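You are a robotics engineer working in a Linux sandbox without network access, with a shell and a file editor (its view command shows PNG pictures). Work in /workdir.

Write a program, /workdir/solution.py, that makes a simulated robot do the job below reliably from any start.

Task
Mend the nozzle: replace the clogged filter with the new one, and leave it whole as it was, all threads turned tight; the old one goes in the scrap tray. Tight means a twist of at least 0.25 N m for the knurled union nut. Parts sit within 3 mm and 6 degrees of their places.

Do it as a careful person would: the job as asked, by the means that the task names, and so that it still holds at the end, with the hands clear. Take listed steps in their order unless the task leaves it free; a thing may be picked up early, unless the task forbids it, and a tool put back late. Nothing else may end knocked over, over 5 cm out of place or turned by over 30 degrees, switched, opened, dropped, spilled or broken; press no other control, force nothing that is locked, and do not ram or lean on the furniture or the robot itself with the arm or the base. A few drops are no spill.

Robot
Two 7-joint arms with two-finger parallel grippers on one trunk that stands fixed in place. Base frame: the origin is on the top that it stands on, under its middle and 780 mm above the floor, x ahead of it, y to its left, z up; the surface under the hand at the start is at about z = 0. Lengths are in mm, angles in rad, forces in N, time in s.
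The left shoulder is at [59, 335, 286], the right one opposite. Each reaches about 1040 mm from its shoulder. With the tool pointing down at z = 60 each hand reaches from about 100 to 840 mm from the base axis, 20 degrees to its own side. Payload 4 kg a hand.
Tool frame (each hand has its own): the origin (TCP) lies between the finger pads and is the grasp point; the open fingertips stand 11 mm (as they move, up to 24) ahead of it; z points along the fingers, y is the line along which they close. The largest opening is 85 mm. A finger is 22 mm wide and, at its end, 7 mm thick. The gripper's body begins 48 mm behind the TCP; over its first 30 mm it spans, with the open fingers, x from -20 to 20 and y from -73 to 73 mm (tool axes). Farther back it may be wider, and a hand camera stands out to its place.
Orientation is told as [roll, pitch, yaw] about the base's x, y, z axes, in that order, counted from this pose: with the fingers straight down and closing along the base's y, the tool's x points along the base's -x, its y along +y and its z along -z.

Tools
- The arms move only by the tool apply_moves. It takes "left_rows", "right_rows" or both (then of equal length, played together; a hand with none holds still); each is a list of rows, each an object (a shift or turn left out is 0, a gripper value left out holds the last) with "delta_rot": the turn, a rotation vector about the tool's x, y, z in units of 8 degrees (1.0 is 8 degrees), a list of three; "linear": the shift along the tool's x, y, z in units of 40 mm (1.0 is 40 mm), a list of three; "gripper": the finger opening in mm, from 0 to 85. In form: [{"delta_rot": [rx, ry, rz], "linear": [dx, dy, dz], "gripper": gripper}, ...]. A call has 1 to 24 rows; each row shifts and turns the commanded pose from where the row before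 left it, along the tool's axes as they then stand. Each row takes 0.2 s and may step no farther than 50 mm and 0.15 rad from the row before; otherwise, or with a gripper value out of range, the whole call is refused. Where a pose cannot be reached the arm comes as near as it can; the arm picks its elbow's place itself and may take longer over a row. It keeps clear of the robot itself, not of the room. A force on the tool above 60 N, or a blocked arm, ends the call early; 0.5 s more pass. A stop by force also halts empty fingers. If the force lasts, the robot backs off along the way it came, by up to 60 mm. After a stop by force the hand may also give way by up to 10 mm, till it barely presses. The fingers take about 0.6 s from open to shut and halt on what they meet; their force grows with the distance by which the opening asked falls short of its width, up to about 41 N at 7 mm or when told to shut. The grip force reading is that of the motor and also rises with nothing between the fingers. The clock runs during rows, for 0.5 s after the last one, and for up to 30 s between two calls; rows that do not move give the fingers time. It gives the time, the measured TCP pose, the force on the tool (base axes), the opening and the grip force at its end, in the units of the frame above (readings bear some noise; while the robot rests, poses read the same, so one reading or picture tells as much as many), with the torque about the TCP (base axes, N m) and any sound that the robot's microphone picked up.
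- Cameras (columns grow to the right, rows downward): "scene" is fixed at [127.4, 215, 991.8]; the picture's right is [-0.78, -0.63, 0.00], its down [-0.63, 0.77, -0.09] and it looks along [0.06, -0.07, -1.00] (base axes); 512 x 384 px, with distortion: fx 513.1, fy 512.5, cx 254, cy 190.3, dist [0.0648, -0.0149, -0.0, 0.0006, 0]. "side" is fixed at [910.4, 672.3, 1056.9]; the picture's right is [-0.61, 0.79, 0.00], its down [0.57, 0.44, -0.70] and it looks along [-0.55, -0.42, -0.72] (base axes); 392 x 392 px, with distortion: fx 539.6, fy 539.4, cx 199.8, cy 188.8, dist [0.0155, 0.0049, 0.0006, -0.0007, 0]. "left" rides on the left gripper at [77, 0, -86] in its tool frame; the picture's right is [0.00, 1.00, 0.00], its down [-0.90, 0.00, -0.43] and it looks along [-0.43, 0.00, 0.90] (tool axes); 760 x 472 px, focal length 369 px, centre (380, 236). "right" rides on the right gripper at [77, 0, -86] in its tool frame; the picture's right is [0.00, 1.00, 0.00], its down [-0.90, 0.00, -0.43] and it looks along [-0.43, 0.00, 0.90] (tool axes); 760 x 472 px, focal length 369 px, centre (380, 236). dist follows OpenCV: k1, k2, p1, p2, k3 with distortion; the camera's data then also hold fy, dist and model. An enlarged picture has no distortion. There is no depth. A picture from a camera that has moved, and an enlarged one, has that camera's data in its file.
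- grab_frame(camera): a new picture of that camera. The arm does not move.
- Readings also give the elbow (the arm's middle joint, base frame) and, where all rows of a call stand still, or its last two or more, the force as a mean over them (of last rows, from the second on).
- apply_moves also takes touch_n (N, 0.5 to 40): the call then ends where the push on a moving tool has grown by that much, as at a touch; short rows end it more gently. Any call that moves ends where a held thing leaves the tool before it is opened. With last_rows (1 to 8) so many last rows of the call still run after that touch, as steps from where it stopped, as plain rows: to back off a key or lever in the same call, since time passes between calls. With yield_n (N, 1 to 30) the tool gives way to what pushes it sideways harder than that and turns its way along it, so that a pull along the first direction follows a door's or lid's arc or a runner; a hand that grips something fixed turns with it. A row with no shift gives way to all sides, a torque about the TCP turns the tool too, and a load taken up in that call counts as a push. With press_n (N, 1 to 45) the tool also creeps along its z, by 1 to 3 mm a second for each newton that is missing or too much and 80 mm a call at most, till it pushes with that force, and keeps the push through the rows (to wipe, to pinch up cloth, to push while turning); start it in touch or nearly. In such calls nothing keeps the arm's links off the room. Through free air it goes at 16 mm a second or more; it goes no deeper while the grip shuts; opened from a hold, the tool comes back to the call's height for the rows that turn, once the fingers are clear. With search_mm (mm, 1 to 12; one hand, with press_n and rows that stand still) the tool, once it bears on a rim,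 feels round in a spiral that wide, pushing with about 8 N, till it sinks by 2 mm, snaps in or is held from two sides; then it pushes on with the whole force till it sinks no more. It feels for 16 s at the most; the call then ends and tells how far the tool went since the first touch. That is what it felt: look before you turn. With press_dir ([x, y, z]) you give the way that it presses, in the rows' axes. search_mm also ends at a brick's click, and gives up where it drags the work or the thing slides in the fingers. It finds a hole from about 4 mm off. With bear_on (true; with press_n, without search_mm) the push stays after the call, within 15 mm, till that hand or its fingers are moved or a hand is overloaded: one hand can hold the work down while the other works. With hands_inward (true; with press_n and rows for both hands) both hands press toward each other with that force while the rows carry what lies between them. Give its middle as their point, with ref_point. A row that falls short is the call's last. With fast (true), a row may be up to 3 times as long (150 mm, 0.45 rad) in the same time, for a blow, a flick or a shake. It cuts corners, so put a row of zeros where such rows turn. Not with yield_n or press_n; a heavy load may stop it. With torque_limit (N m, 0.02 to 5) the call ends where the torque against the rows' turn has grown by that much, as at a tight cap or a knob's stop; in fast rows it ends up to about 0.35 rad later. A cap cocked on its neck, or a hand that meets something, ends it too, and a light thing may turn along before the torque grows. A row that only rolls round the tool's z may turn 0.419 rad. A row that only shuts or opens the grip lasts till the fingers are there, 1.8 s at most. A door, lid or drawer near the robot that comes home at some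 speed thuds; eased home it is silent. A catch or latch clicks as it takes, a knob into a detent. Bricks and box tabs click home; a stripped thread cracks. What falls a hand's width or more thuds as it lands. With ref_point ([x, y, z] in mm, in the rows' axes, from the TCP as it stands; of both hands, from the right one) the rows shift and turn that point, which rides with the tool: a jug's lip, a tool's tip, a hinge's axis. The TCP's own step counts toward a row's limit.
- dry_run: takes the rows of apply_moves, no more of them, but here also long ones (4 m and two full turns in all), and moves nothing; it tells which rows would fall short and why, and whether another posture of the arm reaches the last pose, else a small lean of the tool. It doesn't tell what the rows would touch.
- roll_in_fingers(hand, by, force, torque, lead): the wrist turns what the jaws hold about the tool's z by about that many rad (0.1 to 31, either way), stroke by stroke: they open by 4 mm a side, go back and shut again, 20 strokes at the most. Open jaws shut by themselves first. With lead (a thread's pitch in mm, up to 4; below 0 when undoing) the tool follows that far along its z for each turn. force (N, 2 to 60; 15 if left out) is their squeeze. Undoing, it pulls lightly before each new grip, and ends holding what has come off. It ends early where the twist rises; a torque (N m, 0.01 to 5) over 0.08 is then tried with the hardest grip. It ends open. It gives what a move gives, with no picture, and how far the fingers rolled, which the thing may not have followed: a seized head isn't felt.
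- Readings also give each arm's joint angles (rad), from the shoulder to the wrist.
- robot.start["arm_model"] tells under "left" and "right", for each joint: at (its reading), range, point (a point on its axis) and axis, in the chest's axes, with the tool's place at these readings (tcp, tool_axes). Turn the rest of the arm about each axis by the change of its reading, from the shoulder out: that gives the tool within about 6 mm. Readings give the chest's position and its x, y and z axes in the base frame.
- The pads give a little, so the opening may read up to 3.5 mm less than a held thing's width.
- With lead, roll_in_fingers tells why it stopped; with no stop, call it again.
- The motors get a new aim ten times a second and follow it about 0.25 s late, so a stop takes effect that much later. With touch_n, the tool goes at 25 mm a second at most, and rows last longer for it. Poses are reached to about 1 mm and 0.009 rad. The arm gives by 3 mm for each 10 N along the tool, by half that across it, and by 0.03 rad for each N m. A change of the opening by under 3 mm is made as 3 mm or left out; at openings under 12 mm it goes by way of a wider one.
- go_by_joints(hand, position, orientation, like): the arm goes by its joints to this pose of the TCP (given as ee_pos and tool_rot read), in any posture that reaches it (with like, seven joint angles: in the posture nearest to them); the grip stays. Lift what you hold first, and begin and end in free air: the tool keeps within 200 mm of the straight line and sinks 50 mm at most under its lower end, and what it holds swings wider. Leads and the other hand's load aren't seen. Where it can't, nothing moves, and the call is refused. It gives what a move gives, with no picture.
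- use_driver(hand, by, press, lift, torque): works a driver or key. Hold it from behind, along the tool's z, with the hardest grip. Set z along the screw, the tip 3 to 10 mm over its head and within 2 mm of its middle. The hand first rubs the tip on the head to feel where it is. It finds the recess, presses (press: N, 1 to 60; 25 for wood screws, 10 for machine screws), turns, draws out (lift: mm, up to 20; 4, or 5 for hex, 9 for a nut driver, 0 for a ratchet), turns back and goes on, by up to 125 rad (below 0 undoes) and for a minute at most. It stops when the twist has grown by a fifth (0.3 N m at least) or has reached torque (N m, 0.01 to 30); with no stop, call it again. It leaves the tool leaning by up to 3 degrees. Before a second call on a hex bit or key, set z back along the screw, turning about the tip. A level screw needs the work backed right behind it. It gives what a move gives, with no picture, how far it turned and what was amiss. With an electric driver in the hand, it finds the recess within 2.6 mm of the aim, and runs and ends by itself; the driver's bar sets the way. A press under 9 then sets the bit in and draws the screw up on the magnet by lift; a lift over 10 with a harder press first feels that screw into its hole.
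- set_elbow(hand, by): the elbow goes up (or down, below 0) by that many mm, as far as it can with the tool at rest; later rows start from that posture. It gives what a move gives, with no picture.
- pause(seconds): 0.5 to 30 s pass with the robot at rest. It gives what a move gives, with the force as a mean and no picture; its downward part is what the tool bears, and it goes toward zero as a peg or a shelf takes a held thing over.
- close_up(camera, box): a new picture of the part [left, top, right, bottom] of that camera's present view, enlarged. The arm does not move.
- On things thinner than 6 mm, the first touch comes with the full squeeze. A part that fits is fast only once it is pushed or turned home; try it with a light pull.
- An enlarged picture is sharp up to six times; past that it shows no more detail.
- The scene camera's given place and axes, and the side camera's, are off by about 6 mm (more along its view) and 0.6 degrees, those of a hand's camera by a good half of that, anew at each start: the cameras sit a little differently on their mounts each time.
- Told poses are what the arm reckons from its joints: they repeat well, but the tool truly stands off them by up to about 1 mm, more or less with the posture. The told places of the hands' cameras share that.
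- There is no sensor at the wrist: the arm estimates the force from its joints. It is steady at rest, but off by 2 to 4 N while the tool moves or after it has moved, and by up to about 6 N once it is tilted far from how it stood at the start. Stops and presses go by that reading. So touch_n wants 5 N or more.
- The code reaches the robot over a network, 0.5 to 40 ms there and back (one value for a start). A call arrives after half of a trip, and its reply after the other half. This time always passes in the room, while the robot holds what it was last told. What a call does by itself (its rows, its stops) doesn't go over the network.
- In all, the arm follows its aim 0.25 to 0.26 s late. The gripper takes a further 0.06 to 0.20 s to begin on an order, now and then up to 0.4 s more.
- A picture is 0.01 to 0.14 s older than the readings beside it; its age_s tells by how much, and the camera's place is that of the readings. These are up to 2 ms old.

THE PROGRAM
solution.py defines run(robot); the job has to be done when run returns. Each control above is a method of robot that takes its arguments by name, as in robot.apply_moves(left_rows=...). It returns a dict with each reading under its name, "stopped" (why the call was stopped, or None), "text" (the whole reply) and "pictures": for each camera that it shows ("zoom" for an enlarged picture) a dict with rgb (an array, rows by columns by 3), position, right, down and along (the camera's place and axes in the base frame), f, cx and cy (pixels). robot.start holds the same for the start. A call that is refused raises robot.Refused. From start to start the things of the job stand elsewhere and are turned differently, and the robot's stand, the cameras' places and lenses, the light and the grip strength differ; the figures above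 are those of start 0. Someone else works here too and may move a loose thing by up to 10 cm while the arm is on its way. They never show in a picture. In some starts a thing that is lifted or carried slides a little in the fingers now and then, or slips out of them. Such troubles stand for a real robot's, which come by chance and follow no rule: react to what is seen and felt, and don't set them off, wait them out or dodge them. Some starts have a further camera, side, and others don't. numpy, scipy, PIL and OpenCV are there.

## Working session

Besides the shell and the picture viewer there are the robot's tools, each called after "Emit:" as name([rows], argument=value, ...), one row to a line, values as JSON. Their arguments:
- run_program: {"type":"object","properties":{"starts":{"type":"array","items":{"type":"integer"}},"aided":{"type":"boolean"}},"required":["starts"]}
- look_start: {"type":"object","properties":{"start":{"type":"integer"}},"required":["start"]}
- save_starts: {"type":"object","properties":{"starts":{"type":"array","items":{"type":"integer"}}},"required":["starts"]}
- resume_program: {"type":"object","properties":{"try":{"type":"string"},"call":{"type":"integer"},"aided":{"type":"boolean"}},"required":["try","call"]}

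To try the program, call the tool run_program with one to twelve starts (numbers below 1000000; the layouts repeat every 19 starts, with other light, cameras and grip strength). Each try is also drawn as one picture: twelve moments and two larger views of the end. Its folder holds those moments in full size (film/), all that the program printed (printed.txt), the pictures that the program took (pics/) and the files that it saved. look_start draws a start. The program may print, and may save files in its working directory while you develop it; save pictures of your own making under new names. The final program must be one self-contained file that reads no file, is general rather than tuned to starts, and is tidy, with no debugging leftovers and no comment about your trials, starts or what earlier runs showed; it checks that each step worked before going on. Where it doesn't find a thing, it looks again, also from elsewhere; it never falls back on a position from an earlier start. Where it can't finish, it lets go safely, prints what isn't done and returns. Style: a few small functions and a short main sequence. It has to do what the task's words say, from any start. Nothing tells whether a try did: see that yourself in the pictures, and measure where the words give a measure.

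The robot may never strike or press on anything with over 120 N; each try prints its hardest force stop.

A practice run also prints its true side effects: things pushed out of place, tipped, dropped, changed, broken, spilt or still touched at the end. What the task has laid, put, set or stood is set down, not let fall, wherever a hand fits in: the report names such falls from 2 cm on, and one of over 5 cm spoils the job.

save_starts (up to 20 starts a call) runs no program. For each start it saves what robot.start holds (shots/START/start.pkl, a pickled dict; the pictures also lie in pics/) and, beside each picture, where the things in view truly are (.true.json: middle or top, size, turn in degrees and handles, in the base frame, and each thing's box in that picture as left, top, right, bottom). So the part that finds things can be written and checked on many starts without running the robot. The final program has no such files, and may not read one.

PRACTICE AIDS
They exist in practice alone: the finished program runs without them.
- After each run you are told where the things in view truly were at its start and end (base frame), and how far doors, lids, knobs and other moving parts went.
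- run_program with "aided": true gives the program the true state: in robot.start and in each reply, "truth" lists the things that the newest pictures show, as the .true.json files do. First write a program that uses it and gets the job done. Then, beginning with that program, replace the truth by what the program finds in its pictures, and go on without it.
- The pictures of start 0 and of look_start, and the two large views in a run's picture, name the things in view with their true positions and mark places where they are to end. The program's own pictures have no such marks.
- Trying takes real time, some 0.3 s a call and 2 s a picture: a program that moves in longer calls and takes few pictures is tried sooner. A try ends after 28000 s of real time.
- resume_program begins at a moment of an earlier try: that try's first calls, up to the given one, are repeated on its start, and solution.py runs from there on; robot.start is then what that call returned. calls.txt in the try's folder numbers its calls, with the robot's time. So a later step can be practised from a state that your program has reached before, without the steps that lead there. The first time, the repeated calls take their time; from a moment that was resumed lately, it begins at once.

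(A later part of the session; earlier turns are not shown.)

Emit:
run_program(starts=[57,65,68,70,71,72,73,74,75,66], aided=true)

```text
start 57: the program ran to its end; ended at 288 s after 178 calls; force stops 0; side effects: none; picture: runs/017_start57/film.png
truly, at the start (base frame, mm): nozzle holder middle [198.0, 192.0, 32.0], turned -137.0 degrees; new filter middle [218.0, 335.0, 27.0], turned -78.0 degrees; nozzle tip middle [198.0, 192.0, 93.0], turned -137.0 degrees; knurled union nut middle [198.0, 192.0, 65.0], turned -137.0 degrees; scrap tray top [355.0, 282.0, 4.0], turned -149.0 degrees; first near bristle tips middle [464.0, -56.0, 147.0], slid to -0.0 (shut 0.0, open 28.0); first left bristle tips middle [483.0, -31.0, 148.0], slid to -0.0 (shut 0.0, open 28.0); second near bristle tips middle [464.0, -88.0, 147.0], slid to -0.0 (shut 0.0, open 28.0); near nipper jaw middle [507.0, -82.0, 171.0], turned to 7.0 degrees (shut 0.0, open 7.0); far nipper jaw middle [517.0, -82.0, 171.0], turned to 7.0 degrees (shut 0.0, open 7.0); second left bristle tips middle [517.0, -35.0, 148.0], slid to -0.0 (shut 0.0, open 28.0); first left bristle tuft middle [483.0, -31.0, 116.0], turned to 0.0 degrees (shut 0.0, open 50.0); first near bristle tuft middle [464.0, -56.0, 115.0], turned to 0.0 degrees (shut 0.0, open 50.0); second near bristle tuft middle [464.0, -88.0, 115.0], turned to -0.0 degrees (shut 0.0, open 50.0); first far bristle tips middle [546.0, -50.0, 148.0], slid to -0.0 (shut 0.0, open 28.0); second left bristle tuft middle [517.0, -35.0, 116.0], turned to 0.0 degrees (shut 0.0, open 50.0)
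truly, at the end (base frame, mm): nozzle holder middle [197.0, 192.0, 32.0], turned -137.0 degrees; new filter middle [197.0, 192.0, 71.0], turned -79.0 degrees; nozzle tip middle [197.0, 192.0, 93.0], turned -107.0 degrees; knurled union nut middle [197.0, 192.0, 65.0], turned 75.0 degrees; clogged filter middle [354.0, 285.0, 27.0], turned -137.0 degrees; scrap tray top [355.0, 282.0, 4.0], turned -149.0 degrees; air hose middle [439.0, -383.0, 82.0]; finished component middle [401.0, -357.0, 27.0], turned -90.0 degrees; finished component middle [444.0, -357.0, 27.0], turned -91.0 degrees; finished component middle [401.0, -324.0, 27.0], turned -91.0 degrees; finished component middle [358.0, -291.0, 27.0], turned -88.0 degrees; finished component middle [444.0, -291.0, 27.0], turned -88.0 degrees; reject bin middle [360.0, 590.0, 30.0], turned -90.0 degrees; upper front blister tray middle [336.0, -291.0, 26.0], turned -90.0 degrees; finished component middle [401.0, -258.0, 27.0], turned -89.0 degrees; air hose middle [537.0, -412.0, 34.0]
truly, parts that move: first near bristle tips slides from 0 (shut) to 28 (open) mm: -0 at the start, -0 to -0 on the way, -0 at the end; first left bristle tips slides from 0 (shut) to 28 (open) mm: -0 at the start, -0 to -0 on the way, -0 at the end; second near bristle tips slides from 0 (shut) to 28 (open) mm: -0 at the start, -0 to -0 on the way, -0 at the end; near nipper jaw turns from 0 (shut) to 7 (open) degrees: 7 at the start, 7 to 7 on the way, 7 at the end; far nipper jaw turns from 0 (shut) to 7 (open) degrees: 7 at the start, 7 to 7 on the way, 7 at the end; second left bristle tips slides from 0 (shut) to 28 (open) mm: -0 at the start, -0 to -0 on the way, -0 at the end; first left bristle tuft turns from 0 (shut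) to 50 (open) degrees: 0 at the start, 0 to 0 on the way, 0 at the end; first near bristle tuft turns from 0 (shut) to 50 (open) degrees: 0 at the start, 0 to 0 on the way, 0 at the end
The nozzle is mended.

start 65: the program ran to its end; ended at 315 s after 207 calls; force stops 0; side effects: none; picture: runs/017_start65/film.png
truly, at the start (base frame, mm): nozzle holder middle [137.0, -31.0, 32.0], turned -115.0 degrees; new filter middle [182.0, 131.0, 27.0], turned -101.0 degrees; nozzle tip middle [137.0, -31.0, 93.0], turned -115.0 degrees; knurled union nut middle [137.0, -31.0, 65.0], turned -115.0 degrees; scrap tray top [302.0, 158.0, 4.0], turned 143.0 degrees; first left bristle tips middle [433.0, -181.0, 148.0], slid to -0.0 (shut 0.0, open 28.0); near nipper jaw middle [457.0, -232.0, 171.0], turned to 7.0 degrees (shut 0.0, open 7.0); far nipper jaw middle [467.0, -232.0, 171.0], turned to 7.0 degrees (shut 0.0, open 7.0); second left bristle tips middle [467.0, -185.0, 148.0], slid to -0.0 (shut 0.0, open 28.0); first near bristle tips middle [414.0, -206.0, 147.0], slid to -0.0 (shut 0.0, open 28.0); first far bristle tips middle [496.0, -200.0, 148.0], slid to -0.0 (shut 0.0, open 28.0); second near bristle tips middle [414.0, -238.0, 147.0], slid to -0.0 (shut 0.0, open 28.0); first left bristle tuft middle [433.0, -181.0, 116.0], turned to 0.0 degrees (shut 0.0, open 50.0); second far bristle tips middle [502.0, -231.0, 148.0], slid to -0.0 (shut 0.0, open 28.0); second left bristle tuft middle [467.0, -185.0, 116.0], turned to 0.0 degrees (shut 0.0, open 50.0); first near bristle tuft middle [414.0, -206.0, 115.0], turned to 0.0 degrees (shut 0.0, open 50.0)
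truly, at the end (base frame, mm): nozzle holder middle [137.0, -31.0, 32.0], turned -116.0 degrees; new filter middle [137.0, -31.0, 71.0], turned -71.0 degrees; nozzle tip middle [137.0, -31.0, 93.0], turned -87.0 degrees; knurled union nut middle [137.0, -31.0, 65.0], turned 91.0 degrees; clogged filter middle [302.0, 158.0, 27.0], turned -71.0 degrees; scrap tray top [302.0, 158.0, 4.0], turned 143.0 degrees; near nipper jaw middle [457.0, -232.0, 171.0], turned to 7.0 degrees (shut 0.0, open 7.0); second near bristle tips middle [414.0, -238.0, 147.0], slid to -0.0 (shut 0.0, open 28.0); first near bristle tips middle [414.0, -206.0, 147.0], slid to -0.0 (shut 0.0, open 28.0); second near bristle tuft middle [414.0, -238.0, 115.0], turned to -0.0 degrees (shut 0.0, open 50.0); second far bristle tips middle [502.0, -231.0, 148.0], slid to -0.0 (shut 0.0, open 28.0); first left bristle tips middle [433.0, -181.0, 148.0], slid to -0.0 (shut 0.0, open 28.0); first near bristle tuft middle [414.0, -206.0, 115.0], turned to 0.0 degrees (shut 0.0, open 50.0); first far bristle tips middle [496.0, -200.0, 148.0], slid to -0.0 (shut 0.0, open 28.0); second left bristle tips middle [467.0, -185.0, 148.0], slid to -0.0 (shut 0.0, open 28.0); air hose middle [389.0, -533.0, 82.0]
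truly, parts that move: first left bristle tips slides from 0 (shut) to 28 (open) mm: -0 at the start, -0 to -0 on the way, -0 at the end; near nipper jaw turns from 0 (shut) to 7 (open) degrees: 7 at the start, 7 to 7 on the way, 7 at the end; far nipper jaw turns from 0 (shut) to 7 (open) degrees: 7 at the start, 7 to 7 on the way, 7 at the end; second left bristle tips slides from 0 (shut) to 28 (open) mm: -0 at the start, -0 to -0 on the way, -0 at the end; first near bristle tips slides from 0 (shut) to 28 (open) mm: -0 at the start, -0 to -0 on the way, -0 at the end; first far bristle tips slides from 0 (shut) to 28 (open) mm: -0 at the start, -0 to -0 on the way, -0 at the end; second near bristle tips slides from 0 (shut) to 28 (open) mm: -0 at the start, -0 to -0 on the way, -0 at the end; first left bristle tuft turns from 0 (shut) to 50 (open) degrees: 0 at the start, 0 to 0 on the way, 0 at the end
The nozzle is mended.

start 68: the program ran to its end; ended at 331 s after 196 calls; force stops 0; side effects: none; picture: runs/017_start68/film.png
truly, at the start (base frame, mm): nozzle holder middle [308.0, 1.0, 32.0], turned -115.0 degrees; new filter middle [209.0, 185.0, 27.0], turned -67.0 degrees; nozzle tip middle [308.0, 1.0, 93.0], turned -115.0 degrees; knurled union nut middle [308.0, 1.0, 65.0], turned -115.0 degrees; scrap tray top [317.0, 166.0, 4.0], turned -95.0 degrees; first left bristle tips middle [433.0, -181.0, 148.0], slid to -0.0 (shut 0.0, open 28.0); first near bristle tips middle [414.0, -206.0, 147.0], slid to -0.0 (shut 0.0, open 28.0); second left bristle tips middle [467.0, -185.0, 148.0], slid to -0.0 (shut 0.0, open 28.0); near nipper jaw middle [457.0, -232.0, 171.0], turned to 7.0 degrees (shut 0.0, open 7.0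); first left bristle tuft middle [433.0, -181.0, 116.0], turned to 0.0 degrees (shut 0.0, open 50.0); far nipper jaw middle [467.0, -232.0, 171.0], turned to 7.0 degrees (shut 0.0, open 7.0); second near bristle tips middle [414.0, -238.0, 147.0], slid to -0.0 (shut 0.0, open 28.0); first far bristle tips middle [496.0, -200.0, 148.0], slid to -0.0 (shut 0.0, open 28.0); first near bristle tuft middle [414.0, -206.0, 115.0], turned to 0.0 degrees (shut 0.0, open 50.0); second left bristle tuft middle [467.0, -185.0, 116.0], turned to 0.0 degrees (shut 0.0, open 50.0); bench power switch middle [583.0, 236.0, 60.0], turned to 90.0 degrees (shut 0.0, open 90.0)
truly, at the end (base frame, mm): nozzle holder middle [308.0, 1.0, 32.0], turned -116.0 degrees; new filter middle [308.0, 1.0, 71.0], turned -97.0 degrees; nozzle tip middle [308.0, 1.0, 93.0], turned -107.0 degrees; knurled union nut middle [308.0, 1.0, 65.0], turned 84.0 degrees; clogged filter middle [318.0, 166.0, 27.0], turned -100.0 degrees; scrap tray top [317.0, 166.0, 4.0], turned -95.0 degrees; near nipper jaw middle [457.0, -232.0, 171.0], turned to 7.0 degrees (shut 0.0, open 7.0); far nipper jaw middle [467.0, -232.0, 171.0], turned to 7.0 degrees (shut 0.0, open 7.0); second near bristle tips middle [414.0, -238.0, 147.0], slid to -0.0 (shut 0.0, open 28.0); first near bristle tips middle [414.0, -206.0, 147.0], slid to -0.0 (shut 0.0, open 28.0); second near bristle tuft middle [414.0, -238.0, 115.0], turned to -0.0 degrees (shut 0.0, open 50.0); second far bristle tips middle [502.0, -231.0, 148.0], slid to -0.0 (shut 0.0, open 28.0); first left bristle tips middle [433.0, -181.0, 148.0], slid to -0.0 (shut 0.0, open 28.0); first near bristle tuft middle [414.0, -206.0, 115.0], turned to 0.0 degrees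 (shut 0.0, open 50.0); first far bristle tips middle [496.0, -200.0, 148.0], slid to -0.0 (shut 0.0, open 28.0); second left bristle tips middle [467.0, -185.0, 148.0], slid to -0.0 (shut 0.0, open 28.0)
truly, parts that move: first left bristle tips slides from 0 (shut) to 28 (open) mm: -0 at the start, -0 to -0 on the way, -0 at the end; first near bristle tips slides from 0 (shut) to 28 (open) mm: -0 at the start, -0 to -0 on the way, -0 at the end; second left bristle tips slides from 0 (shut) to 28 (open) mm: -0 at the start, -0 to -0 on the way, -0 at the end; near nipper jaw turns from 0 (shut) to 7 (open) degrees: 7 at the start, 7 to 7 on the way, 7 at the end; first left bristle tuft turns from 0 (shut) to 50 (open) degrees: 0 at the start, 0 to 0 on the way, 0 at the end; far nipper jaw turns from 0 (shut) to 7 (open) degrees: 7 at the start, 7 to 7 on the way, 7 at the end; second near bristle tips slides from 0 (shut) to 28 (open) mm: -0 at the start, -0 to -0 on the way, -0 at the end; first far bristle tips slides from 0 (shut) to 28 (open) mm: -0 at the start, -0 to -0 on the way, -0 at the end
The nozzle is mended.

start 70: the program ran to its end; ended at 298 s after 188 calls; force stops 0; side effects: none; picture: runs/017_start70/film.png
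truly, at the start (base frame, mm): nozzle holder middle [319.0, 304.0, 32.0], turned -145.0 degrees; new filter middle [263.0, 479.0, 27.0], turned -99.0 degrees; nozzle tip middle [319.0, 304.0, 93.0], turned -145.0 degrees; knurled union nut middle [319.0, 304.0, 65.0], turned -145.0 degrees; scrap tray top [374.0, 480.0, 4.0], turned -93.0 degrees; second near bristle tips middle [464.0, 62.0, 147.0], slid to -0.0 (shut 0.0, open 28.0); first near bristle tips middle [464.0, 94.0, 147.0], slid to -0.0 (shut 0.0, open 28.0); near nipper jaw middle [507.0, 68.0, 171.0], turned to 7.0 degrees (shut 0.0, open 7.0); first left bristle tips middle [483.0, 119.0, 148.0], slid to -0.0 (shut 0.0, open 28.0); far nipper jaw middle [517.0, 68.0, 171.0], turned to 7.0 degrees (shut 0.0, open 7.0); second near bristle tuft middle [464.0, 62.0, 115.0], turned to -0.0 degrees (shut 0.0, open 50.0); first near bristle tuft middle [464.0, 94.0, 115.0], turned to 0.0 degrees (shut 0.0, open 50.0); second left bristle tips middle [517.0, 115.0, 148.0], slid to -0.0 (shut 0.0, open 28.0); first left bristle tuft middle [483.0, 119.0, 116.0], turned to 0.0 degrees (shut 0.0, open 50.0); first far bristle tips middle [546.0, 100.0, 148.0], slid to -0.0 (shut 0.0, open 28.0); second far bristle tips middle [552.0, 69.0, 148.0], slid to -0.0 (shut 0.0, open 28.0)
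truly, at the end (base frame, mm): nozzle holder middle [319.0, 304.0, 32.0], turned -145.0 degrees; new filter middle [318.0, 304.0, 71.0], turned -144.0 degrees; nozzle tip middle [318.0, 304.0, 93.0], turned -102.0 degrees; knurled union nut middle [319.0, 304.0, 65.0], turned 82.0 degrees; clogged filter middle [372.0, 482.0, 27.0], turned -115.0 degrees; scrap tray top [374.0, 480.0, 4.0], turned -93.0 degrees; pressure knob middle [350.0, -530.0, 112.0], turned to 200.0 degrees (shut 0.0, open 280.0); air hose middle [439.0, -233.0, 82.0]; good bin middle [360.0, 610.0, 30.0], turned -88.0 degrees; terminal block middle [474.0, -314.0, 7.0], turned -72.0 degrees; terminal block middle [456.0, -294.0, 7.0], turned -82.0 degrees; filter stand middle [263.0, 479.0, 7.0], turned -99.0 degrees; air hose middle [537.0, -262.0, 34.0]; reject bin middle [360.0, 740.0, 30.0], turned -90.0 degrees; orange tray middle [374.0, 480.0, 14.0], turned -93.0 degrees; air valve middle [350.0, -653.0, 100.0], turned to 90.0 degrees (shut 0.0, open 90.0)
truly, parts that move: second near bristle tips slides from 0 (shut) to 28 (open) mm: -0 at the start, -0 to -0 on the way, -0 at the end; first near bristle tips slides from 0 (shut) to 28 (open) mm: -0 at the start, -0 to -0 on the way, -0 at the end; near nipper jaw turns from 0 (shut) to 7 (open) degrees: 7 at the start, 7 to 7 on the way, 7 at the end; first left bristle tips slides from 0 (shut) to 28 (open) mm: -0 at the start, -0 to -0 on the way, -0 at the end; far nipper jaw turns from 0 (shut) to 7 (open) degrees: 7 at the start, 7 to 7 on the way, 7 at the end; second near bristle tuft turns from 0 (shut) to 50 (open) degrees: -0 at the start, -0 to -0 on the way, -0 at the end; first near bristle tuft turns from 0 (shut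) to 50 (open) degrees: 0 at the start, 0 to 0 on the way, 0 at the end; second left bristle tips slides from 0 (shut) to 28 (open) mm: -0 at the start, -0 to -0 on the way, -0 at the end
The nozzle is mended.

start 71: the program ran to its end; ended at 377 s after 250 calls; force stops 0; side effects: none; picture: runs/017_start71/film.png
truly, at the start (base frame, mm): nozzle holder middle [188.0, 295.0, 32.0], turned -114.0 degrees; new filter middle [229.0, 422.0, 27.0], turned -86.0 degrees; nozzle tip middle [188.0, 295.0, 93.0], turned -114.0 degrees; knurled union nut middle [188.0, 295.0, 65.0], turned -114.0 degrees; scrap tray top [334.0, 368.0, 4.0], turned 76.0 degrees; first near bristle tips middle [464.0, 44.0, 147.0], slid to -0.0 (shut 0.0, open 28.0); second near bristle tips middle [464.0, 12.0, 147.0], slid to -0.0 (shut 0.0, open 28.0); near nipper jaw middle [507.0, 18.0, 171.0], turned to 7.0 degrees (shut 0.0, open 7.0); first left bristle tips middle [483.0, 69.0, 148.0], slid to -0.0 (shut 0.0, open 28.0); far nipper jaw middle [517.0, 18.0, 171.0], turned to 7.0 degrees (shut 0.0, open 7.0); first near bristle tuft middle [464.0, 44.0, 115.0], turned to 0.0 degrees (shut 0.0, open 50.0); second near bristle tuft middle [464.0, 12.0, 115.0], turned to -0.0 degrees (shut 0.0, open 50.0); second left bristle tips middle [517.0, 65.0, 148.0], slid to -0.0 (shut 0.0, open 28.0); first left bristle tuft middle [483.0, 69.0, 116.0], turned to 0.0 degrees (shut 0.0, open 50.0); first far bristle tips middle [546.0, 50.0, 148.0], slid to -0.0 (shut 0.0, open 28.0); second left bristle tuft middle [517.0, 65.0, 116.0], turned to 0.0 degrees (shut 0.0, open 50.0)
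truly, at the end (base frame, mm): nozzle holder middle [188.0, 295.0, 32.0], turned -115.0 degrees; new filter middle [188.0, 294.0, 71.0], turned -57.0 degrees; nozzle tip middle [189.0, 295.0, 93.0], turned 155.0 degrees; knurled union nut middle [188.0, 295.0, 65.0], turned -14.0 degrees; clogged filter middle [334.0, 368.0, 27.0], turned -130.0 degrees; scrap tray top [334.0, 368.0, 4.0], turned 76.0 degrees; air hose middle [439.0, -283.0, 82.0]; good bin middle [360.0, 560.0, 30.0], turned -88.0 degrees; finished component middle [401.0, -257.0, 27.0], turned -90.0 degrees; terminal block middle [456.0, -344.0, 7.0], turned -82.0 degrees; finished component middle [444.0, -257.0, 27.0], turned -91.0 degrees; terminal block middle [474.0, -364.0, 7.0], turned -72.0 degrees; reject bin middle [360.0, 690.0, 30.0], turned -90.0 degrees; air hose middle [537.0, -312.0, 34.0]; finished component middle [401.0, -224.0, 27.0], turned -91.0 degrees; finished component middle [498.0, -292.0, 3.0], turned -88.0 degrees
truly, parts that move: first near bristle tips slides from 0 (shut) to 28 (open) mm: -0 at the start, -0 to -0 on the way, -0 at the end; second near bristle tips slides from 0 (shut) to 28 (open) mm: -0 at the start, -0 to -0 on the way, -0 at the end; near nipper jaw turns from 0 (shut) to 7 (open) degrees: 7 at the start, 7 to 7 on the way, 7 at the end; first left bristle tips slides from 0 (shut) to 28 (open) mm: -0 at the start, -0 to -0 on the way, -0 at the end; far nipper jaw turns from 0 (shut) to 7 (open) degrees: 7 at the start, 7 to 7 on the way, 7 at the end; first near bristle tuft turns from 0 (shut) to 50 (open) degrees: 0 at the start, 0 to 0 on the way, 0 at the end; second near bristle tuft turns from 0 (shut) to 50 (open) degrees: -0 at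 the start, -0 to -0 on the way, -0 at the end; second left bristle tips slides from 0 (shut) to 28 (open) mm: -0 at the start, -0 to -0 on the way, -0 at the end
The nozzle is mended.

start 72: the program ran to its end; ended at 337 s after 195 calls; force stops 0; side effects: none; picture: runs/017_start72/film.png
truly, at the start (base frame, mm): nozzle holder middle [236.0, 326.0, 32.0], turned -58.0 degrees; new filter middle [172.0, 546.0, 27.0], turned -75.0 degrees; nozzle tip middle [236.0, 326.0, 93.0], turned -58.0 degrees; knurled union nut middle [236.0, 326.0, 65.0], turned -58.0 degrees; scrap tray top [300.0, 488.0, 4.0], turned 160.0 degrees; near nipper jaw middle [457.0, 118.0, 171.0], turned to 7.0 degrees (shut 0.0, open 7.0); far nipper jaw middle [467.0, 118.0, 171.0], turned to 7.0 degrees (shut 0.0, open 7.0); second near bristle tips middle [414.0, 112.0, 147.0], slid to -0.0 (shut 0.0, open 28.0); first near bristle tips middle [414.0, 144.0, 147.0], slid to -0.0 (shut 0.0, open 28.0); first left bristle tips middle [433.0, 169.0, 148.0], slid to -0.0 (shut 0.0, open 28.0); second near bristle tuft middle [414.0, 112.0, 115.0], turned to -0.0 degrees (shut 0.0, open 50.0); second far bristle tips middle [502.0, 119.0, 148.0], slid to -0.0 (shut 0.0, open 28.0); second left bristle tips middle [467.0, 165.0, 148.0], slid to -0.0 (shut 0.0, open 28.0); first near bristle tuft middle [414.0, 144.0, 115.0], turned to 0.0 degrees (shut 0.0, open 50.0); first far bristle tips middle [496.0, 150.0, 148.0], slid to -0.0 (shut 0.0, open 28.0); first left bristle tuft middle [433.0, 169.0, 116.0], turned to 0.0 degrees (shut 0.0, open 50.0)
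truly, at the end (base frame, mm): nozzle holder middle [236.0, 325.0, 32.0], turned -58.0 degrees; new filter middle [236.0, 325.0, 71.0], turned -120.0 degrees; nozzle tip middle [236.0, 326.0, 93.0], turned -44.0 degrees; knurled union nut middle [236.0, 325.0, 65.0], turned 146.0 degrees; clogged filter middle [301.0, 489.0, 27.0], turned -27.0 degrees; scrap tray top [300.0, 488.0, 4.0], turned 160.0 degrees; pressure knob middle [300.0, -480.0, 112.0], turned to 200.0 degrees (shut 0.0, open 280.0); good bin middle [310.0, 660.0, 30.0], turned -88.0 degrees; air hose middle [389.0, -183.0, 82.0]; air valve middle [300.0, -603.0, 100.0], turned to 90.0 degrees (shut 0.0, open 90.0); orange tray middle [300.0, 488.0, 14.0], turned 160.0 degrees; filter stand middle [172.0, 546.0, 7.0], turned -75.0 degrees; terminal block middle [424.0, -264.0, 7.0], turned -72.0 degrees; terminal block middle [406.0, -244.0, 7.0], turned -82.0 degrees; air hose middle [487.0, -212.0, 34.0]; reject bin middle [310.0, 790.0, 30.0], turned -90.0 degrees
truly, parts that move: near nipper jaw turns from 0 (shut) to 7 (open) degrees: 7 at the start, 7 to 7 on the way, 7 at the end; far nipper jaw turns from 0 (shut) to 7 (open) degrees: 7 at the start, 7 to 7 on the way, 7 at the end; second near bristle tips slides from 0 (shut) to 28 (open) mm: -0 at the start, -0 to -0 on the way, -0 at the end; first near bristle tips slides from 0 (shut) to 28 (open) mm: -0 at the start, -0 to -0 on the way, -0 at the end; first left bristle tips slides from 0 (shut) to 28 (open) mm: -0 at the start, -0 to -0 on the way, -0 at the end; second near bristle tuft turns from 0 (shut) to 50 (open) degrees: -0 at the start, -0 to -0 on the way, -0 at the end; second far bristle tips slides from 0 (shut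) to 28 (open) mm: -0 at the start, -0 to -0 on the way, -0 at the end; second left bristle tips slides from 0 (shut) to 28 (open) mm: -0 at the start, -0 to -0 on the way, -0 at the end
The nozzle is mended.

start 73: the program ran to its end; ended at 322 s after 195 calls; force stops 0; side effects: none; picture: runs/017_start73/film.png
truly, at the start (base frame, mm): nozzle holder middle [311.0, 33.0, 32.0], turned -76.0 degrees; new filter middle [202.0, 180.0, 27.0], turned -88.0 degrees; nozzle tip middle [311.0, 33.0, 93.0], turned -76.0 degrees; knurled union nut middle [311.0, 33.0, 65.0], turned -76.0 degrees; scrap tray top [293.0, 177.0, 4.0], turned -89.0 degrees; first left bristle tips middle [433.0, -181.0, 148.0], slid to -0.0 (shut 0.0, open 28.0); first near bristle tips middle [414.0, -206.0, 147.0], slid to -0.0 (shut 0.0, open 28.0); second left bristle tips middle [467.0, -185.0, 148.0], slid to -0.0 (shut 0.0, open 28.0); near nipper jaw middle [457.0, -232.0, 171.0], turned to 7.0 degrees (shut 0.0, open 7.0); far nipper jaw middle [467.0, -232.0, 171.0], turned to 7.0 degrees (shut 0.0, open 7.0); first left bristle tuft middle [433.0, -181.0, 116.0], turned to 0.0 degrees (shut 0.0, open 50.0); second near bristle tips middle [414.0, -238.0, 147.0], slid to -0.0 (shut 0.0, open 28.0); first far bristle tips middle [496.0, -200.0, 148.0], slid to -0.0 (shut 0.0, open 28.0); first near bristle tuft middle [414.0, -206.0, 115.0], turned to 0.0 degrees (shut 0.0, open 50.0); second left bristle tuft middle [467.0, -185.0, 116.0], turned to 0.0 degrees (shut 0.0, open 50.0); parts scale tare button middle [464.0, 345.0, 19.0], slid to -0.0 (shut 0.0, open 2.0)
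truly, at the end (base frame, mm): nozzle holder middle [310.0, 33.0, 32.0], turned -76.0 degrees; new filter middle [310.0, 33.0, 71.0], turned -118.0 degrees; nozzle tip middle [310.0, 32.0, 93.0], turned -75.0 degrees; knurled union nut middle [310.0, 33.0, 65.0], turned 110.0 degrees; clogged filter middle [295.0, 177.0, 27.0], turned -60.0 degrees; scrap tray top [293.0, 177.0, 4.0], turned -89.0 degrees; near nipper jaw middle [457.0, -232.0, 171.0], turned to 7.0 degrees (shut 0.0, open 7.0); far nipper jaw middle [467.0, -232.0, 171.0], turned to 7.0 degrees (shut 0.0, open 7.0); second near bristle tips middle [414.0, -238.0, 147.0], slid to -0.0 (shut 0.0, open 28.0); first near bristle tips middle [414.0, -206.0, 147.0], slid to -0.0 (shut 0.0, open 28.0); second near bristle tuft middle [414.0, -238.0, 115.0], turned to -0.0 degrees (shut 0.0, open 50.0); second far bristle tips middle [502.0, -231.0, 148.0], slid to -0.0 (shut 0.0, open 28.0); first left bristle tips middle [433.0, -181.0, 148.0], slid to -0.0 (shut 0.0, open 28.0); first near bristle tuft middle [414.0, -206.0, 115.0], turned to 0.0 degrees (shut 0.0, open 50.0); first far bristle tips middle [496.0, -200.0, 148.0], slid to -0.0 (shut 0.0, open 28.0); second left bristle tips middle [467.0, -185.0, 148.0], slid to -0.0 (shut 0.0, open 28.0)
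truly, parts that move: first left bristle tips slides from 0 (shut) to 28 (open) mm: -0 at the start, -0 to -0 on the way, -0 at the end; first near bristle tips slides from 0 (shut) to 28 (open) mm: -0 at the start, -0 to -0 on the way, -0 at the end; second left bristle tips slides from 0 (shut) to 28 (open) mm: -0 at the start, -0 to -0 on the way, -0 at the end; near nipper jaw turns from 0 (shut) to 7 (open) degrees: 7 at the start, 7 to 7 on the way, 7 at the end; far nipper jaw turns from 0 (shut) to 7 (open) degrees: 7 at the start, 7 to 7 on the way, 7 at the end; first left bristle tuft turns from 0 (shut) to 50 (open) degrees: 0 at the start, 0 to 0 on the way, 0 at the end; second near bristle tips slides from 0 (shut) to 28 (open) mm: -0 at the start, -0 to -0 on the way, -0 at the end; first far bristle tips slides from 0 (shut) to 28 (open) mm: -0 at the start, -0 to -0 on the way, -0 at the end
The nozzle is mended.

start 74: the program ran to its end; ended at 408 s after 235 calls; force stops 0; side effects: none; picture: runs/017_start74/film.png
truly, at the start (base frame, mm): nozzle holder middle [240.0, 375.0, 32.0], turned -59.0 degrees; new filter middle [213.0, 514.0, 27.0], turned -119.0 degrees; nozzle tip middle [240.0, 375.0, 93.0], turned -59.0 degrees; knurled union nut middle [240.0, 375.0, 65.0], turned -59.0 degrees; scrap tray top [331.0, 530.0, 4.0], turned 104.0 degrees; second near bristle tips middle [464.0, 112.0, 147.0], slid to -0.0 (shut 0.0, open 28.0); near nipper jaw middle [507.0, 118.0, 171.0], turned to 7.0 degrees (shut 0.0, open 7.0); first near bristle tips middle [464.0, 144.0, 147.0], slid to -0.0 (shut 0.0, open 28.0); second near bristle tuft middle [464.0, 112.0, 115.0], turned to -0.0 degrees (shut 0.0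, open 50.0); first left bristle tips middle [483.0, 169.0, 148.0], slid to -0.0 (shut 0.0, open 28.0); first near bristle tuft middle [464.0, 144.0, 115.0], turned to 0.0 degrees (shut 0.0, open 50.0); second far bristle tips middle [552.0, 119.0, 148.0], slid to -0.0 (shut 0.0, open 28.0); second left bristle tips middle [517.0, 165.0, 148.0], slid to -0.0 (shut 0.0, open 28.0); first left bristle tuft middle [483.0, 169.0, 116.0], turned to 0.0 degrees (shut 0.0, open 50.0); first far bristle tips middle [546.0, 150.0, 148.0], slid to -0.0 (shut 0.0, open 28.0); finished component middle [358.0, -25.0, 27.0], turned -89.0 degrees
truly, at the end (base frame, mm): nozzle holder middle [240.0, 375.0, 32.0], turned -59.0 degrees; new filter middle [240.0, 375.0, 71.0], turned -134.0 degrees; nozzle tip middle [241.0, 375.0, 93.0], turned -30.0 degrees; knurled union nut middle [240.0, 375.0, 65.0], turned 149.0 degrees; clogged filter middle [333.0, 530.0, 27.0], turned -43.0 degrees; scrap tray top [331.0, 530.0, 4.0], turned 104.0 degrees; pressure knob middle [350.0, -480.0, 112.0], turned to 200.0 degrees (shut 0.0, open 280.0); air hose middle [439.0, -183.0, 82.0]; good bin middle [360.0, 660.0, 30.0], turned -88.0 degrees; air valve middle [350.0, -603.0, 100.0], turned to 90.0 degrees (shut 0.0, open 90.0); orange tray middle [331.0, 530.0, 14.0], turned 104.0 degrees; filter stand middle [213.0, 514.0, 7.0], turned -119.0 degrees; terminal block middle [474.0, -264.0, 7.0], turned -72.0 degrees; terminal block middle [456.0, -244.0, 7.0], turned -82.0 degrees; air hose middle [537.0, -212.0, 34.0]; reject bin middle [360.0, 790.0, 30.0], turned -90.0 degrees
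truly, parts that move: second near bristle tips slides from 0 (shut) to 28 (open) mm: -0 at the start, -0 to -0 on the way, -0 at the end; near nipper jaw turns from 0 (shut) to 7 (open) degrees: 7 at the start, 7 to 7 on the way, 7 at the end; first near bristle tips slides from 0 (shut) to 28 (open) mm: -0 at the start, -0 to -0 on the way, -0 at the end; second near bristle tuft turns from 0 (shut) to 50 (open) degrees: -0 at the start, -0 to -0 on the way, -0 at the end; first left bristle tips slides from 0 (shut) to 28 (open) mm: -0 at the start, -0 to -0 on the way, -0 at the end; first near bristle tuft turns from 0 (shut) to 50 (open) degrees: 0 at the start, 0 to 0 on the way, 0 at the end; second far bristle tips slides from 0 (shut) to 28 (open) mm: -0 at the start, -0 to -0 on the way, -0 at the end; second left bristle tips slides from 0 (shut) to 28 (open) mm: -0 at the start, -0 to -0 on the way, -0 at the end
The nozzle is mended.

start 75: the program ran to its end; ended at 304 s after 184 calls; force stops 0; side effects: none; picture: runs/017_start75/film.png
truly, at the start (base frame, mm): nozzle holder middle [183.0, 210.0, 32.0], turned -123.0 degrees; new filter middle [198.0, 342.0, 27.0], turned -118.0 degrees; nozzle tip middle [183.0, 210.0, 93.0], turned -123.0 degrees; knurled union nut middle [183.0, 210.0, 65.0], turned -123.0 degrees; scrap tray top [300.0, 367.0, 4.0], turned -87.0 degrees; near nipper jaw middle [457.0, -32.0, 171.0], turned to 7.0 degrees (shut 0.0, open 7.0); first near bristle tips middle [414.0, -6.0, 147.0], slid to -0.0 (shut 0.0, open 28.0); far nipper jaw middle [467.0, -32.0, 171.0], turned to 7.0 degrees (shut 0.0, open 7.0); second near bristle tips middle [414.0, -38.0, 147.0], slid to -0.0 (shut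 0.0, open 28.0); first left bristle tips middle [433.0, 19.0, 148.0], slid to -0.0 (shut 0.0, open 28.0); second left bristle tips middle [467.0, 15.0, 148.0], slid to -0.0 (shut 0.0, open 28.0); first near bristle tuft middle [414.0, -6.0, 115.0], turned to 0.0 degrees (shut 0.0, open 50.0); first far bristle tips middle [496.0, 0.0, 148.0], slid to -0.0 (shut 0.0, open 28.0); second near bristle tuft middle [414.0, -38.0, 115.0], turned to -0.0 degrees (shut 0.0, open 50.0); first left bristle tuft middle [433.0, 19.0, 116.0], turned to 0.0 degrees (shut 0.0, open 50.0); second far bristle tips middle [502.0, -31.0, 148.0], slid to -0.0 (shut 0.0, open 28.0)
truly, at the end (base frame, mm): nozzle holder middle [183.0, 210.0, 32.0], turned -123.0 degrees; new filter middle [183.0, 210.0, 71.0], turned -119.0 degrees; nozzle tip middle [182.0, 210.0, 93.0], turned -122.0 degrees; knurled union nut middle [183.0, 210.0, 65.0], turned 67.0 degrees; clogged filter middle [299.0, 366.0, 27.0], turned -143.0 degrees; scrap tray top [300.0, 367.0, 4.0], turned -87.0 degrees; air hose middle [389.0, -333.0, 82.0]; air hose middle [487.0, -362.0, 34.0]; finished component middle [394.0, -306.0, 27.0], turned -91.0 degrees; reject bin middle [310.0, 640.0, 30.0], turned -90.0 degrees; finished component middle [351.0, -307.0, 27.0], turned -90.0 degrees; terminal block middle [406.0, -393.0, 7.0], turned -82.0 degrees; good bin middle [310.0, 510.0, 30.0], turned -88.0 degrees; terminal block middle [424.0, -414.0, 7.0], turned -72.0 degrees; finished component middle [351.0, -274.0, 27.0], turned -91.0 degrees; finished component middle [448.0, -341.0, 3.0], turned -88.0 degrees
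truly, parts that move: near nipper jaw turns from 0 (shut) to 7 (open) degrees: 7 at the start, 7 to 7 on the way, 7 at the end; first near bristle tips slides from 0 (shut) to 28 (open) mm: -0 at the start, -0 to -0 on the way, -0 at the end; far nipper jaw turns from 0 (shut) to 7 (open) degrees: 7 at the start, 7 to 7 on the way, 7 at the end; second near bristle tips slides from 0 (shut) to 28 (open) mm: -0 at the start, -0 to -0 on the way, -0 at the end; first left bristle tips slides from 0 (shut) to 28 (open) mm: -0 at the start, -0 to -0 on the way, -0 at the end; second left bristle tips slides from 0 (shut) to 28 (open) mm: -0 at the start, -0 to -0 on the way, -0 at the end; first near bristle tuft turns from 0 (shut) to 50 (open) degrees: 0 at the start, 0 to 0 on the way, 0 at the end; first far bristle tips slides from 0 (shut) to 28 (open) mm: -0 at the start, -0 to -0 on the way, -0 at the end
The nozzle is mended.

start 66: the program ran to its end; ended at 335 s after 213 calls; force stops 0; side effects: none; picture: runs/017_start66/film.png
truly, at the start (base frame, mm): nozzle holder middle [158.0, 19.0, 32.0], turned -151.0 degrees; new filter middle [242.0, 191.0, 27.0], turned -87.0 degrees; nozzle tip middle [158.0, 19.0, 93.0], turned -151.0 degrees; knurled union nut middle [158.0, 19.0, 65.0], turned -151.0 degrees; scrap tray top [357.0, 164.0, 4.0], turned 77.0 degrees; first left bristle tips middle [483.0, -131.0, 148.0], slid to -0.0 (shut 0.0, open 28.0); first near bristle tips middle [464.0, -156.0, 147.0], slid to -0.0 (shut 0.0, open 28.0); second left bristle tips middle [517.0, -135.0, 148.0], slid to -0.0 (shut 0.0, open 28.0); first left bristle tuft middle [483.0, -131.0, 116.0], turned to 0.0 degrees (shut 0.0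, open 50.0); near nipper jaw middle [507.0, -182.0, 171.0], turned to 7.0 degrees (shut 0.0, open 7.0); good bin middle [360.0, 360.0, 30.0], turned -88.0 degrees; second near bristle tips middle [464.0, -188.0, 147.0], slid to -0.0 (shut 0.0, open 28.0); first near bristle tuft middle [464.0, -156.0, 115.0], turned to 0.0 degrees (shut 0.0, open 50.0); far nipper jaw middle [517.0, -182.0, 171.0], turned to 7.0 degrees (shut 0.0, open 7.0); parts scale tare button middle [514.0, 395.0, 19.0], slid to -0.0 (shut 0.0, open 2.0); second left bristle tuft middle [517.0, -135.0, 116.0], turned to 0.0 degrees (shut 0.0, open 50.0)
truly, at the end (base frame, mm): nozzle holder middle [158.0, 19.0, 32.0], turned -151.0 degrees; new filter middle [158.0, 19.0, 71.0], turned -132.0 degrees; nozzle tip middle [159.0, 20.0, 93.0], turned -76.0 degrees; knurled union nut middle [158.0, 19.0, 65.0], turned 105.0 degrees; clogged filter middle [358.0, 163.0, 27.0], turned -106.0 degrees; scrap tray top [357.0, 164.0, 4.0], turned 77.0 degrees; air hose middle [439.0, -483.0, 82.0]; second near bristle tips middle [464.0, -188.0, 147.0], slid to -0.0 (shut 0.0, open 28.0); near nipper jaw middle [507.0, -182.0, 171.0], turned to 7.0 degrees (shut 0.0, open 7.0); far nipper jaw middle [517.0, -182.0, 171.0], turned to 7.0 degrees (shut 0.0, open 7.0); finished component middle [401.0, -358.0, 27.0], turned -89.0 degrees; second near bristle tuft middle [464.0, -188.0, 115.0], turned to -0.0 degrees (shut 0.0, open 50.0); finished component middle [358.0, -391.0, 27.0], turned -88.0 degrees; finished component middle [401.0, -424.0, 27.0], turned -91.0 degrees; finished component middle [444.0, -390.0, 27.0], turned -88.0 degrees; finished component middle [444.0, -357.0, 27.0], turned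 -89.0 degrees
truly, parts that move: first left bristle tips slides from 0 (shut) to 28 (open) mm: -0 at the start, -0 to -0 on the way, -0 at the end; first near bristle tips slides from 0 (shut) to 28 (open) mm: -0 at the start, -0 to -0 on the way, -0 at the end; second left bristle tips slides from 0 (shut) to 28 (open) mm: -0 at the start, -0 to -0 on the way, -0 at the end; first left bristle tuft turns from 0 (shut) to 50 (open) degrees: 0 at the start, 0 to 0 on the way, 0 at the end; near nipper jaw turns from 0 (shut) to 7 (open) degrees: 7 at the start, 7 to 7 on the way, 7 at the end; second near bristle tips slides from 0 (shut) to 28 (open) mm: -0 at the start, -0 to -0 on the way, -0 at the end; first near bristle tuft turns from 0 (shut) to 50 (open) degrees: 0 at the start, 0 to 0 on the way, 0 at the end; far nipper jaw turns from 0 (shut) to 7 (open) degrees: 7 at the start, 7 to 7 on the way, 7 at the end
The nozzle is mended.
```

```bash
cd /workdir && cat dev/summ.py && python dev/summ.py 017 | cut -c1-330
```

```text
import sys,glob,re,collections
for d in sorted(sum([glob.glob('/workdir/runs/'+a+'*') for a in sys.argv[1:]],[])):
    L=open(d+'/log.txt').read().split('\n'); sh=collections.defaultdict(list); pr=[]; ex=[]; odd=collections.Counter()
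    for i,l in enumerate(L):
        m=re.match(r'  FIT (\w+) n(\d+) share ([\d.]+)',l)
        if m: sh[m[1]].append(float(m[3]))
        if l.startswith('PRINT'): pr.append(l[6:].replace('; trying again.','').replace('The ',''))
        if 'MARGIN' in l: ex.append('m'+l.split()[1])
        if 'MOUNT' in l: ex.append('res'+l.split('res')[1])
        if l.startswith('<< turn_nut'): ex.append(l[12]+' '+l.split('rise')[1].strip())
        m=re.search(r"\['(.*)'\]",l)
        if m and l.startswith('  t') and not re.search('force on the tool changed|touch|torque grew|held thing left',m[1]): odd[re.sub(r'\d+','',m[1])[:70]]+=1
    T=[l for l in L if l.startswith('  t')]; k=[i for i,l in enumerate(T) if 'torque grew' in l]
    tz=[[float(re.search(r'Tz(\S+)',l)[1]) for l in T[i:i+5] if float(re.search(r' o(\S+)',l)[1])<50] for i in k]
    print(d.split('/')[-1],T[-1].split()[0],' '.join(f'{k[:7]}:{min(v):.2f}' for k,v in sh.items()),ex,'Tz',tz,dict(odd) or '')
    if pr!=['nozzle is mended.']: print('     ',pr)
017_start57 t288.3 sight:0.65 measure:0.52 shows_s:0.63 fit_hel:0.60 ['res 0.38', 'r 7.56', 'r 0.31'] Tz [[-0.22, 0.6]] 
017_start65 t314.7 sight:0.66 measure:0.59 shows_s:0.78 fit_hel:0.70 ['res 0.30', 'l 7.74', 'l 0.00'] Tz [[-0.07, 0.54]] 
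017_start66 t334.9 sight:0.68 measure:0.57 shows_s:0.71 fit_hel:0.72 ['res 0.33', 'l 8.00', 'res 0.40', 'r 0.00'] Tz [[0.02, 0.81]] 
017_start68 t331.3 sight:0.65 measure:0.56 shows_s:0.76 fit_hel:0.39 ['res 0.90', 'l 6.79', 'res 0.33', 'r 0.12'] Tz [[-0.39, 0.35, 0.65]] 
017_start70 t297.6 sight:0.67 measure:0.52 shows_s:0.72 fit_hel:0.67 ['res 0.56', 'l 7.12', 'l 0.00'] Tz [[-0.45, 0.21, 0.31, 0.16, -0.17], [-0.17, 0.28, 0.27, 0.4]] 
017_start71 t376.6 sight:0.70 measure:0.61 shows_s:0.74 fit_hel:0.69 ['res 0.34', 'r 7.58', 'r 0.00'] Tz [[-0.03, 0.44]] 
017_start72 t337.1 sight:0.56 measure:0.52 shows_s:0.62 fit_hel:0.62 ['res 0.25', 'r 7.88', 'res 0.49', 'r 0.39'] Tz [[-0.3, 0.46]] 
017_start73 t321.9 sight:0.65 measure:0.58 shows_s:0.68 fit_hel:0.64 ['res 0.44', 'l 7.03', 'res 0.75', 'r 0.00'] Tz [[0.27, 0.77]] 
017_start74 t408.4 sight:0.69 measure:0.54 shows_s:0.73 fit_hel:0.60 ['res 0.26', 'm-10', 'r 8.00', 'res 0.48', 'l 0.00'] Tz [[-0.23, 0.66]] 
017_start75 t304.1 sight:0.60 measure:0.59 shows_s:0.77 fit_hel:0.68 ['res 0.39', 'r 7.50', 'r 0.29'] Tz [[-0.19, 0.31]] 
```

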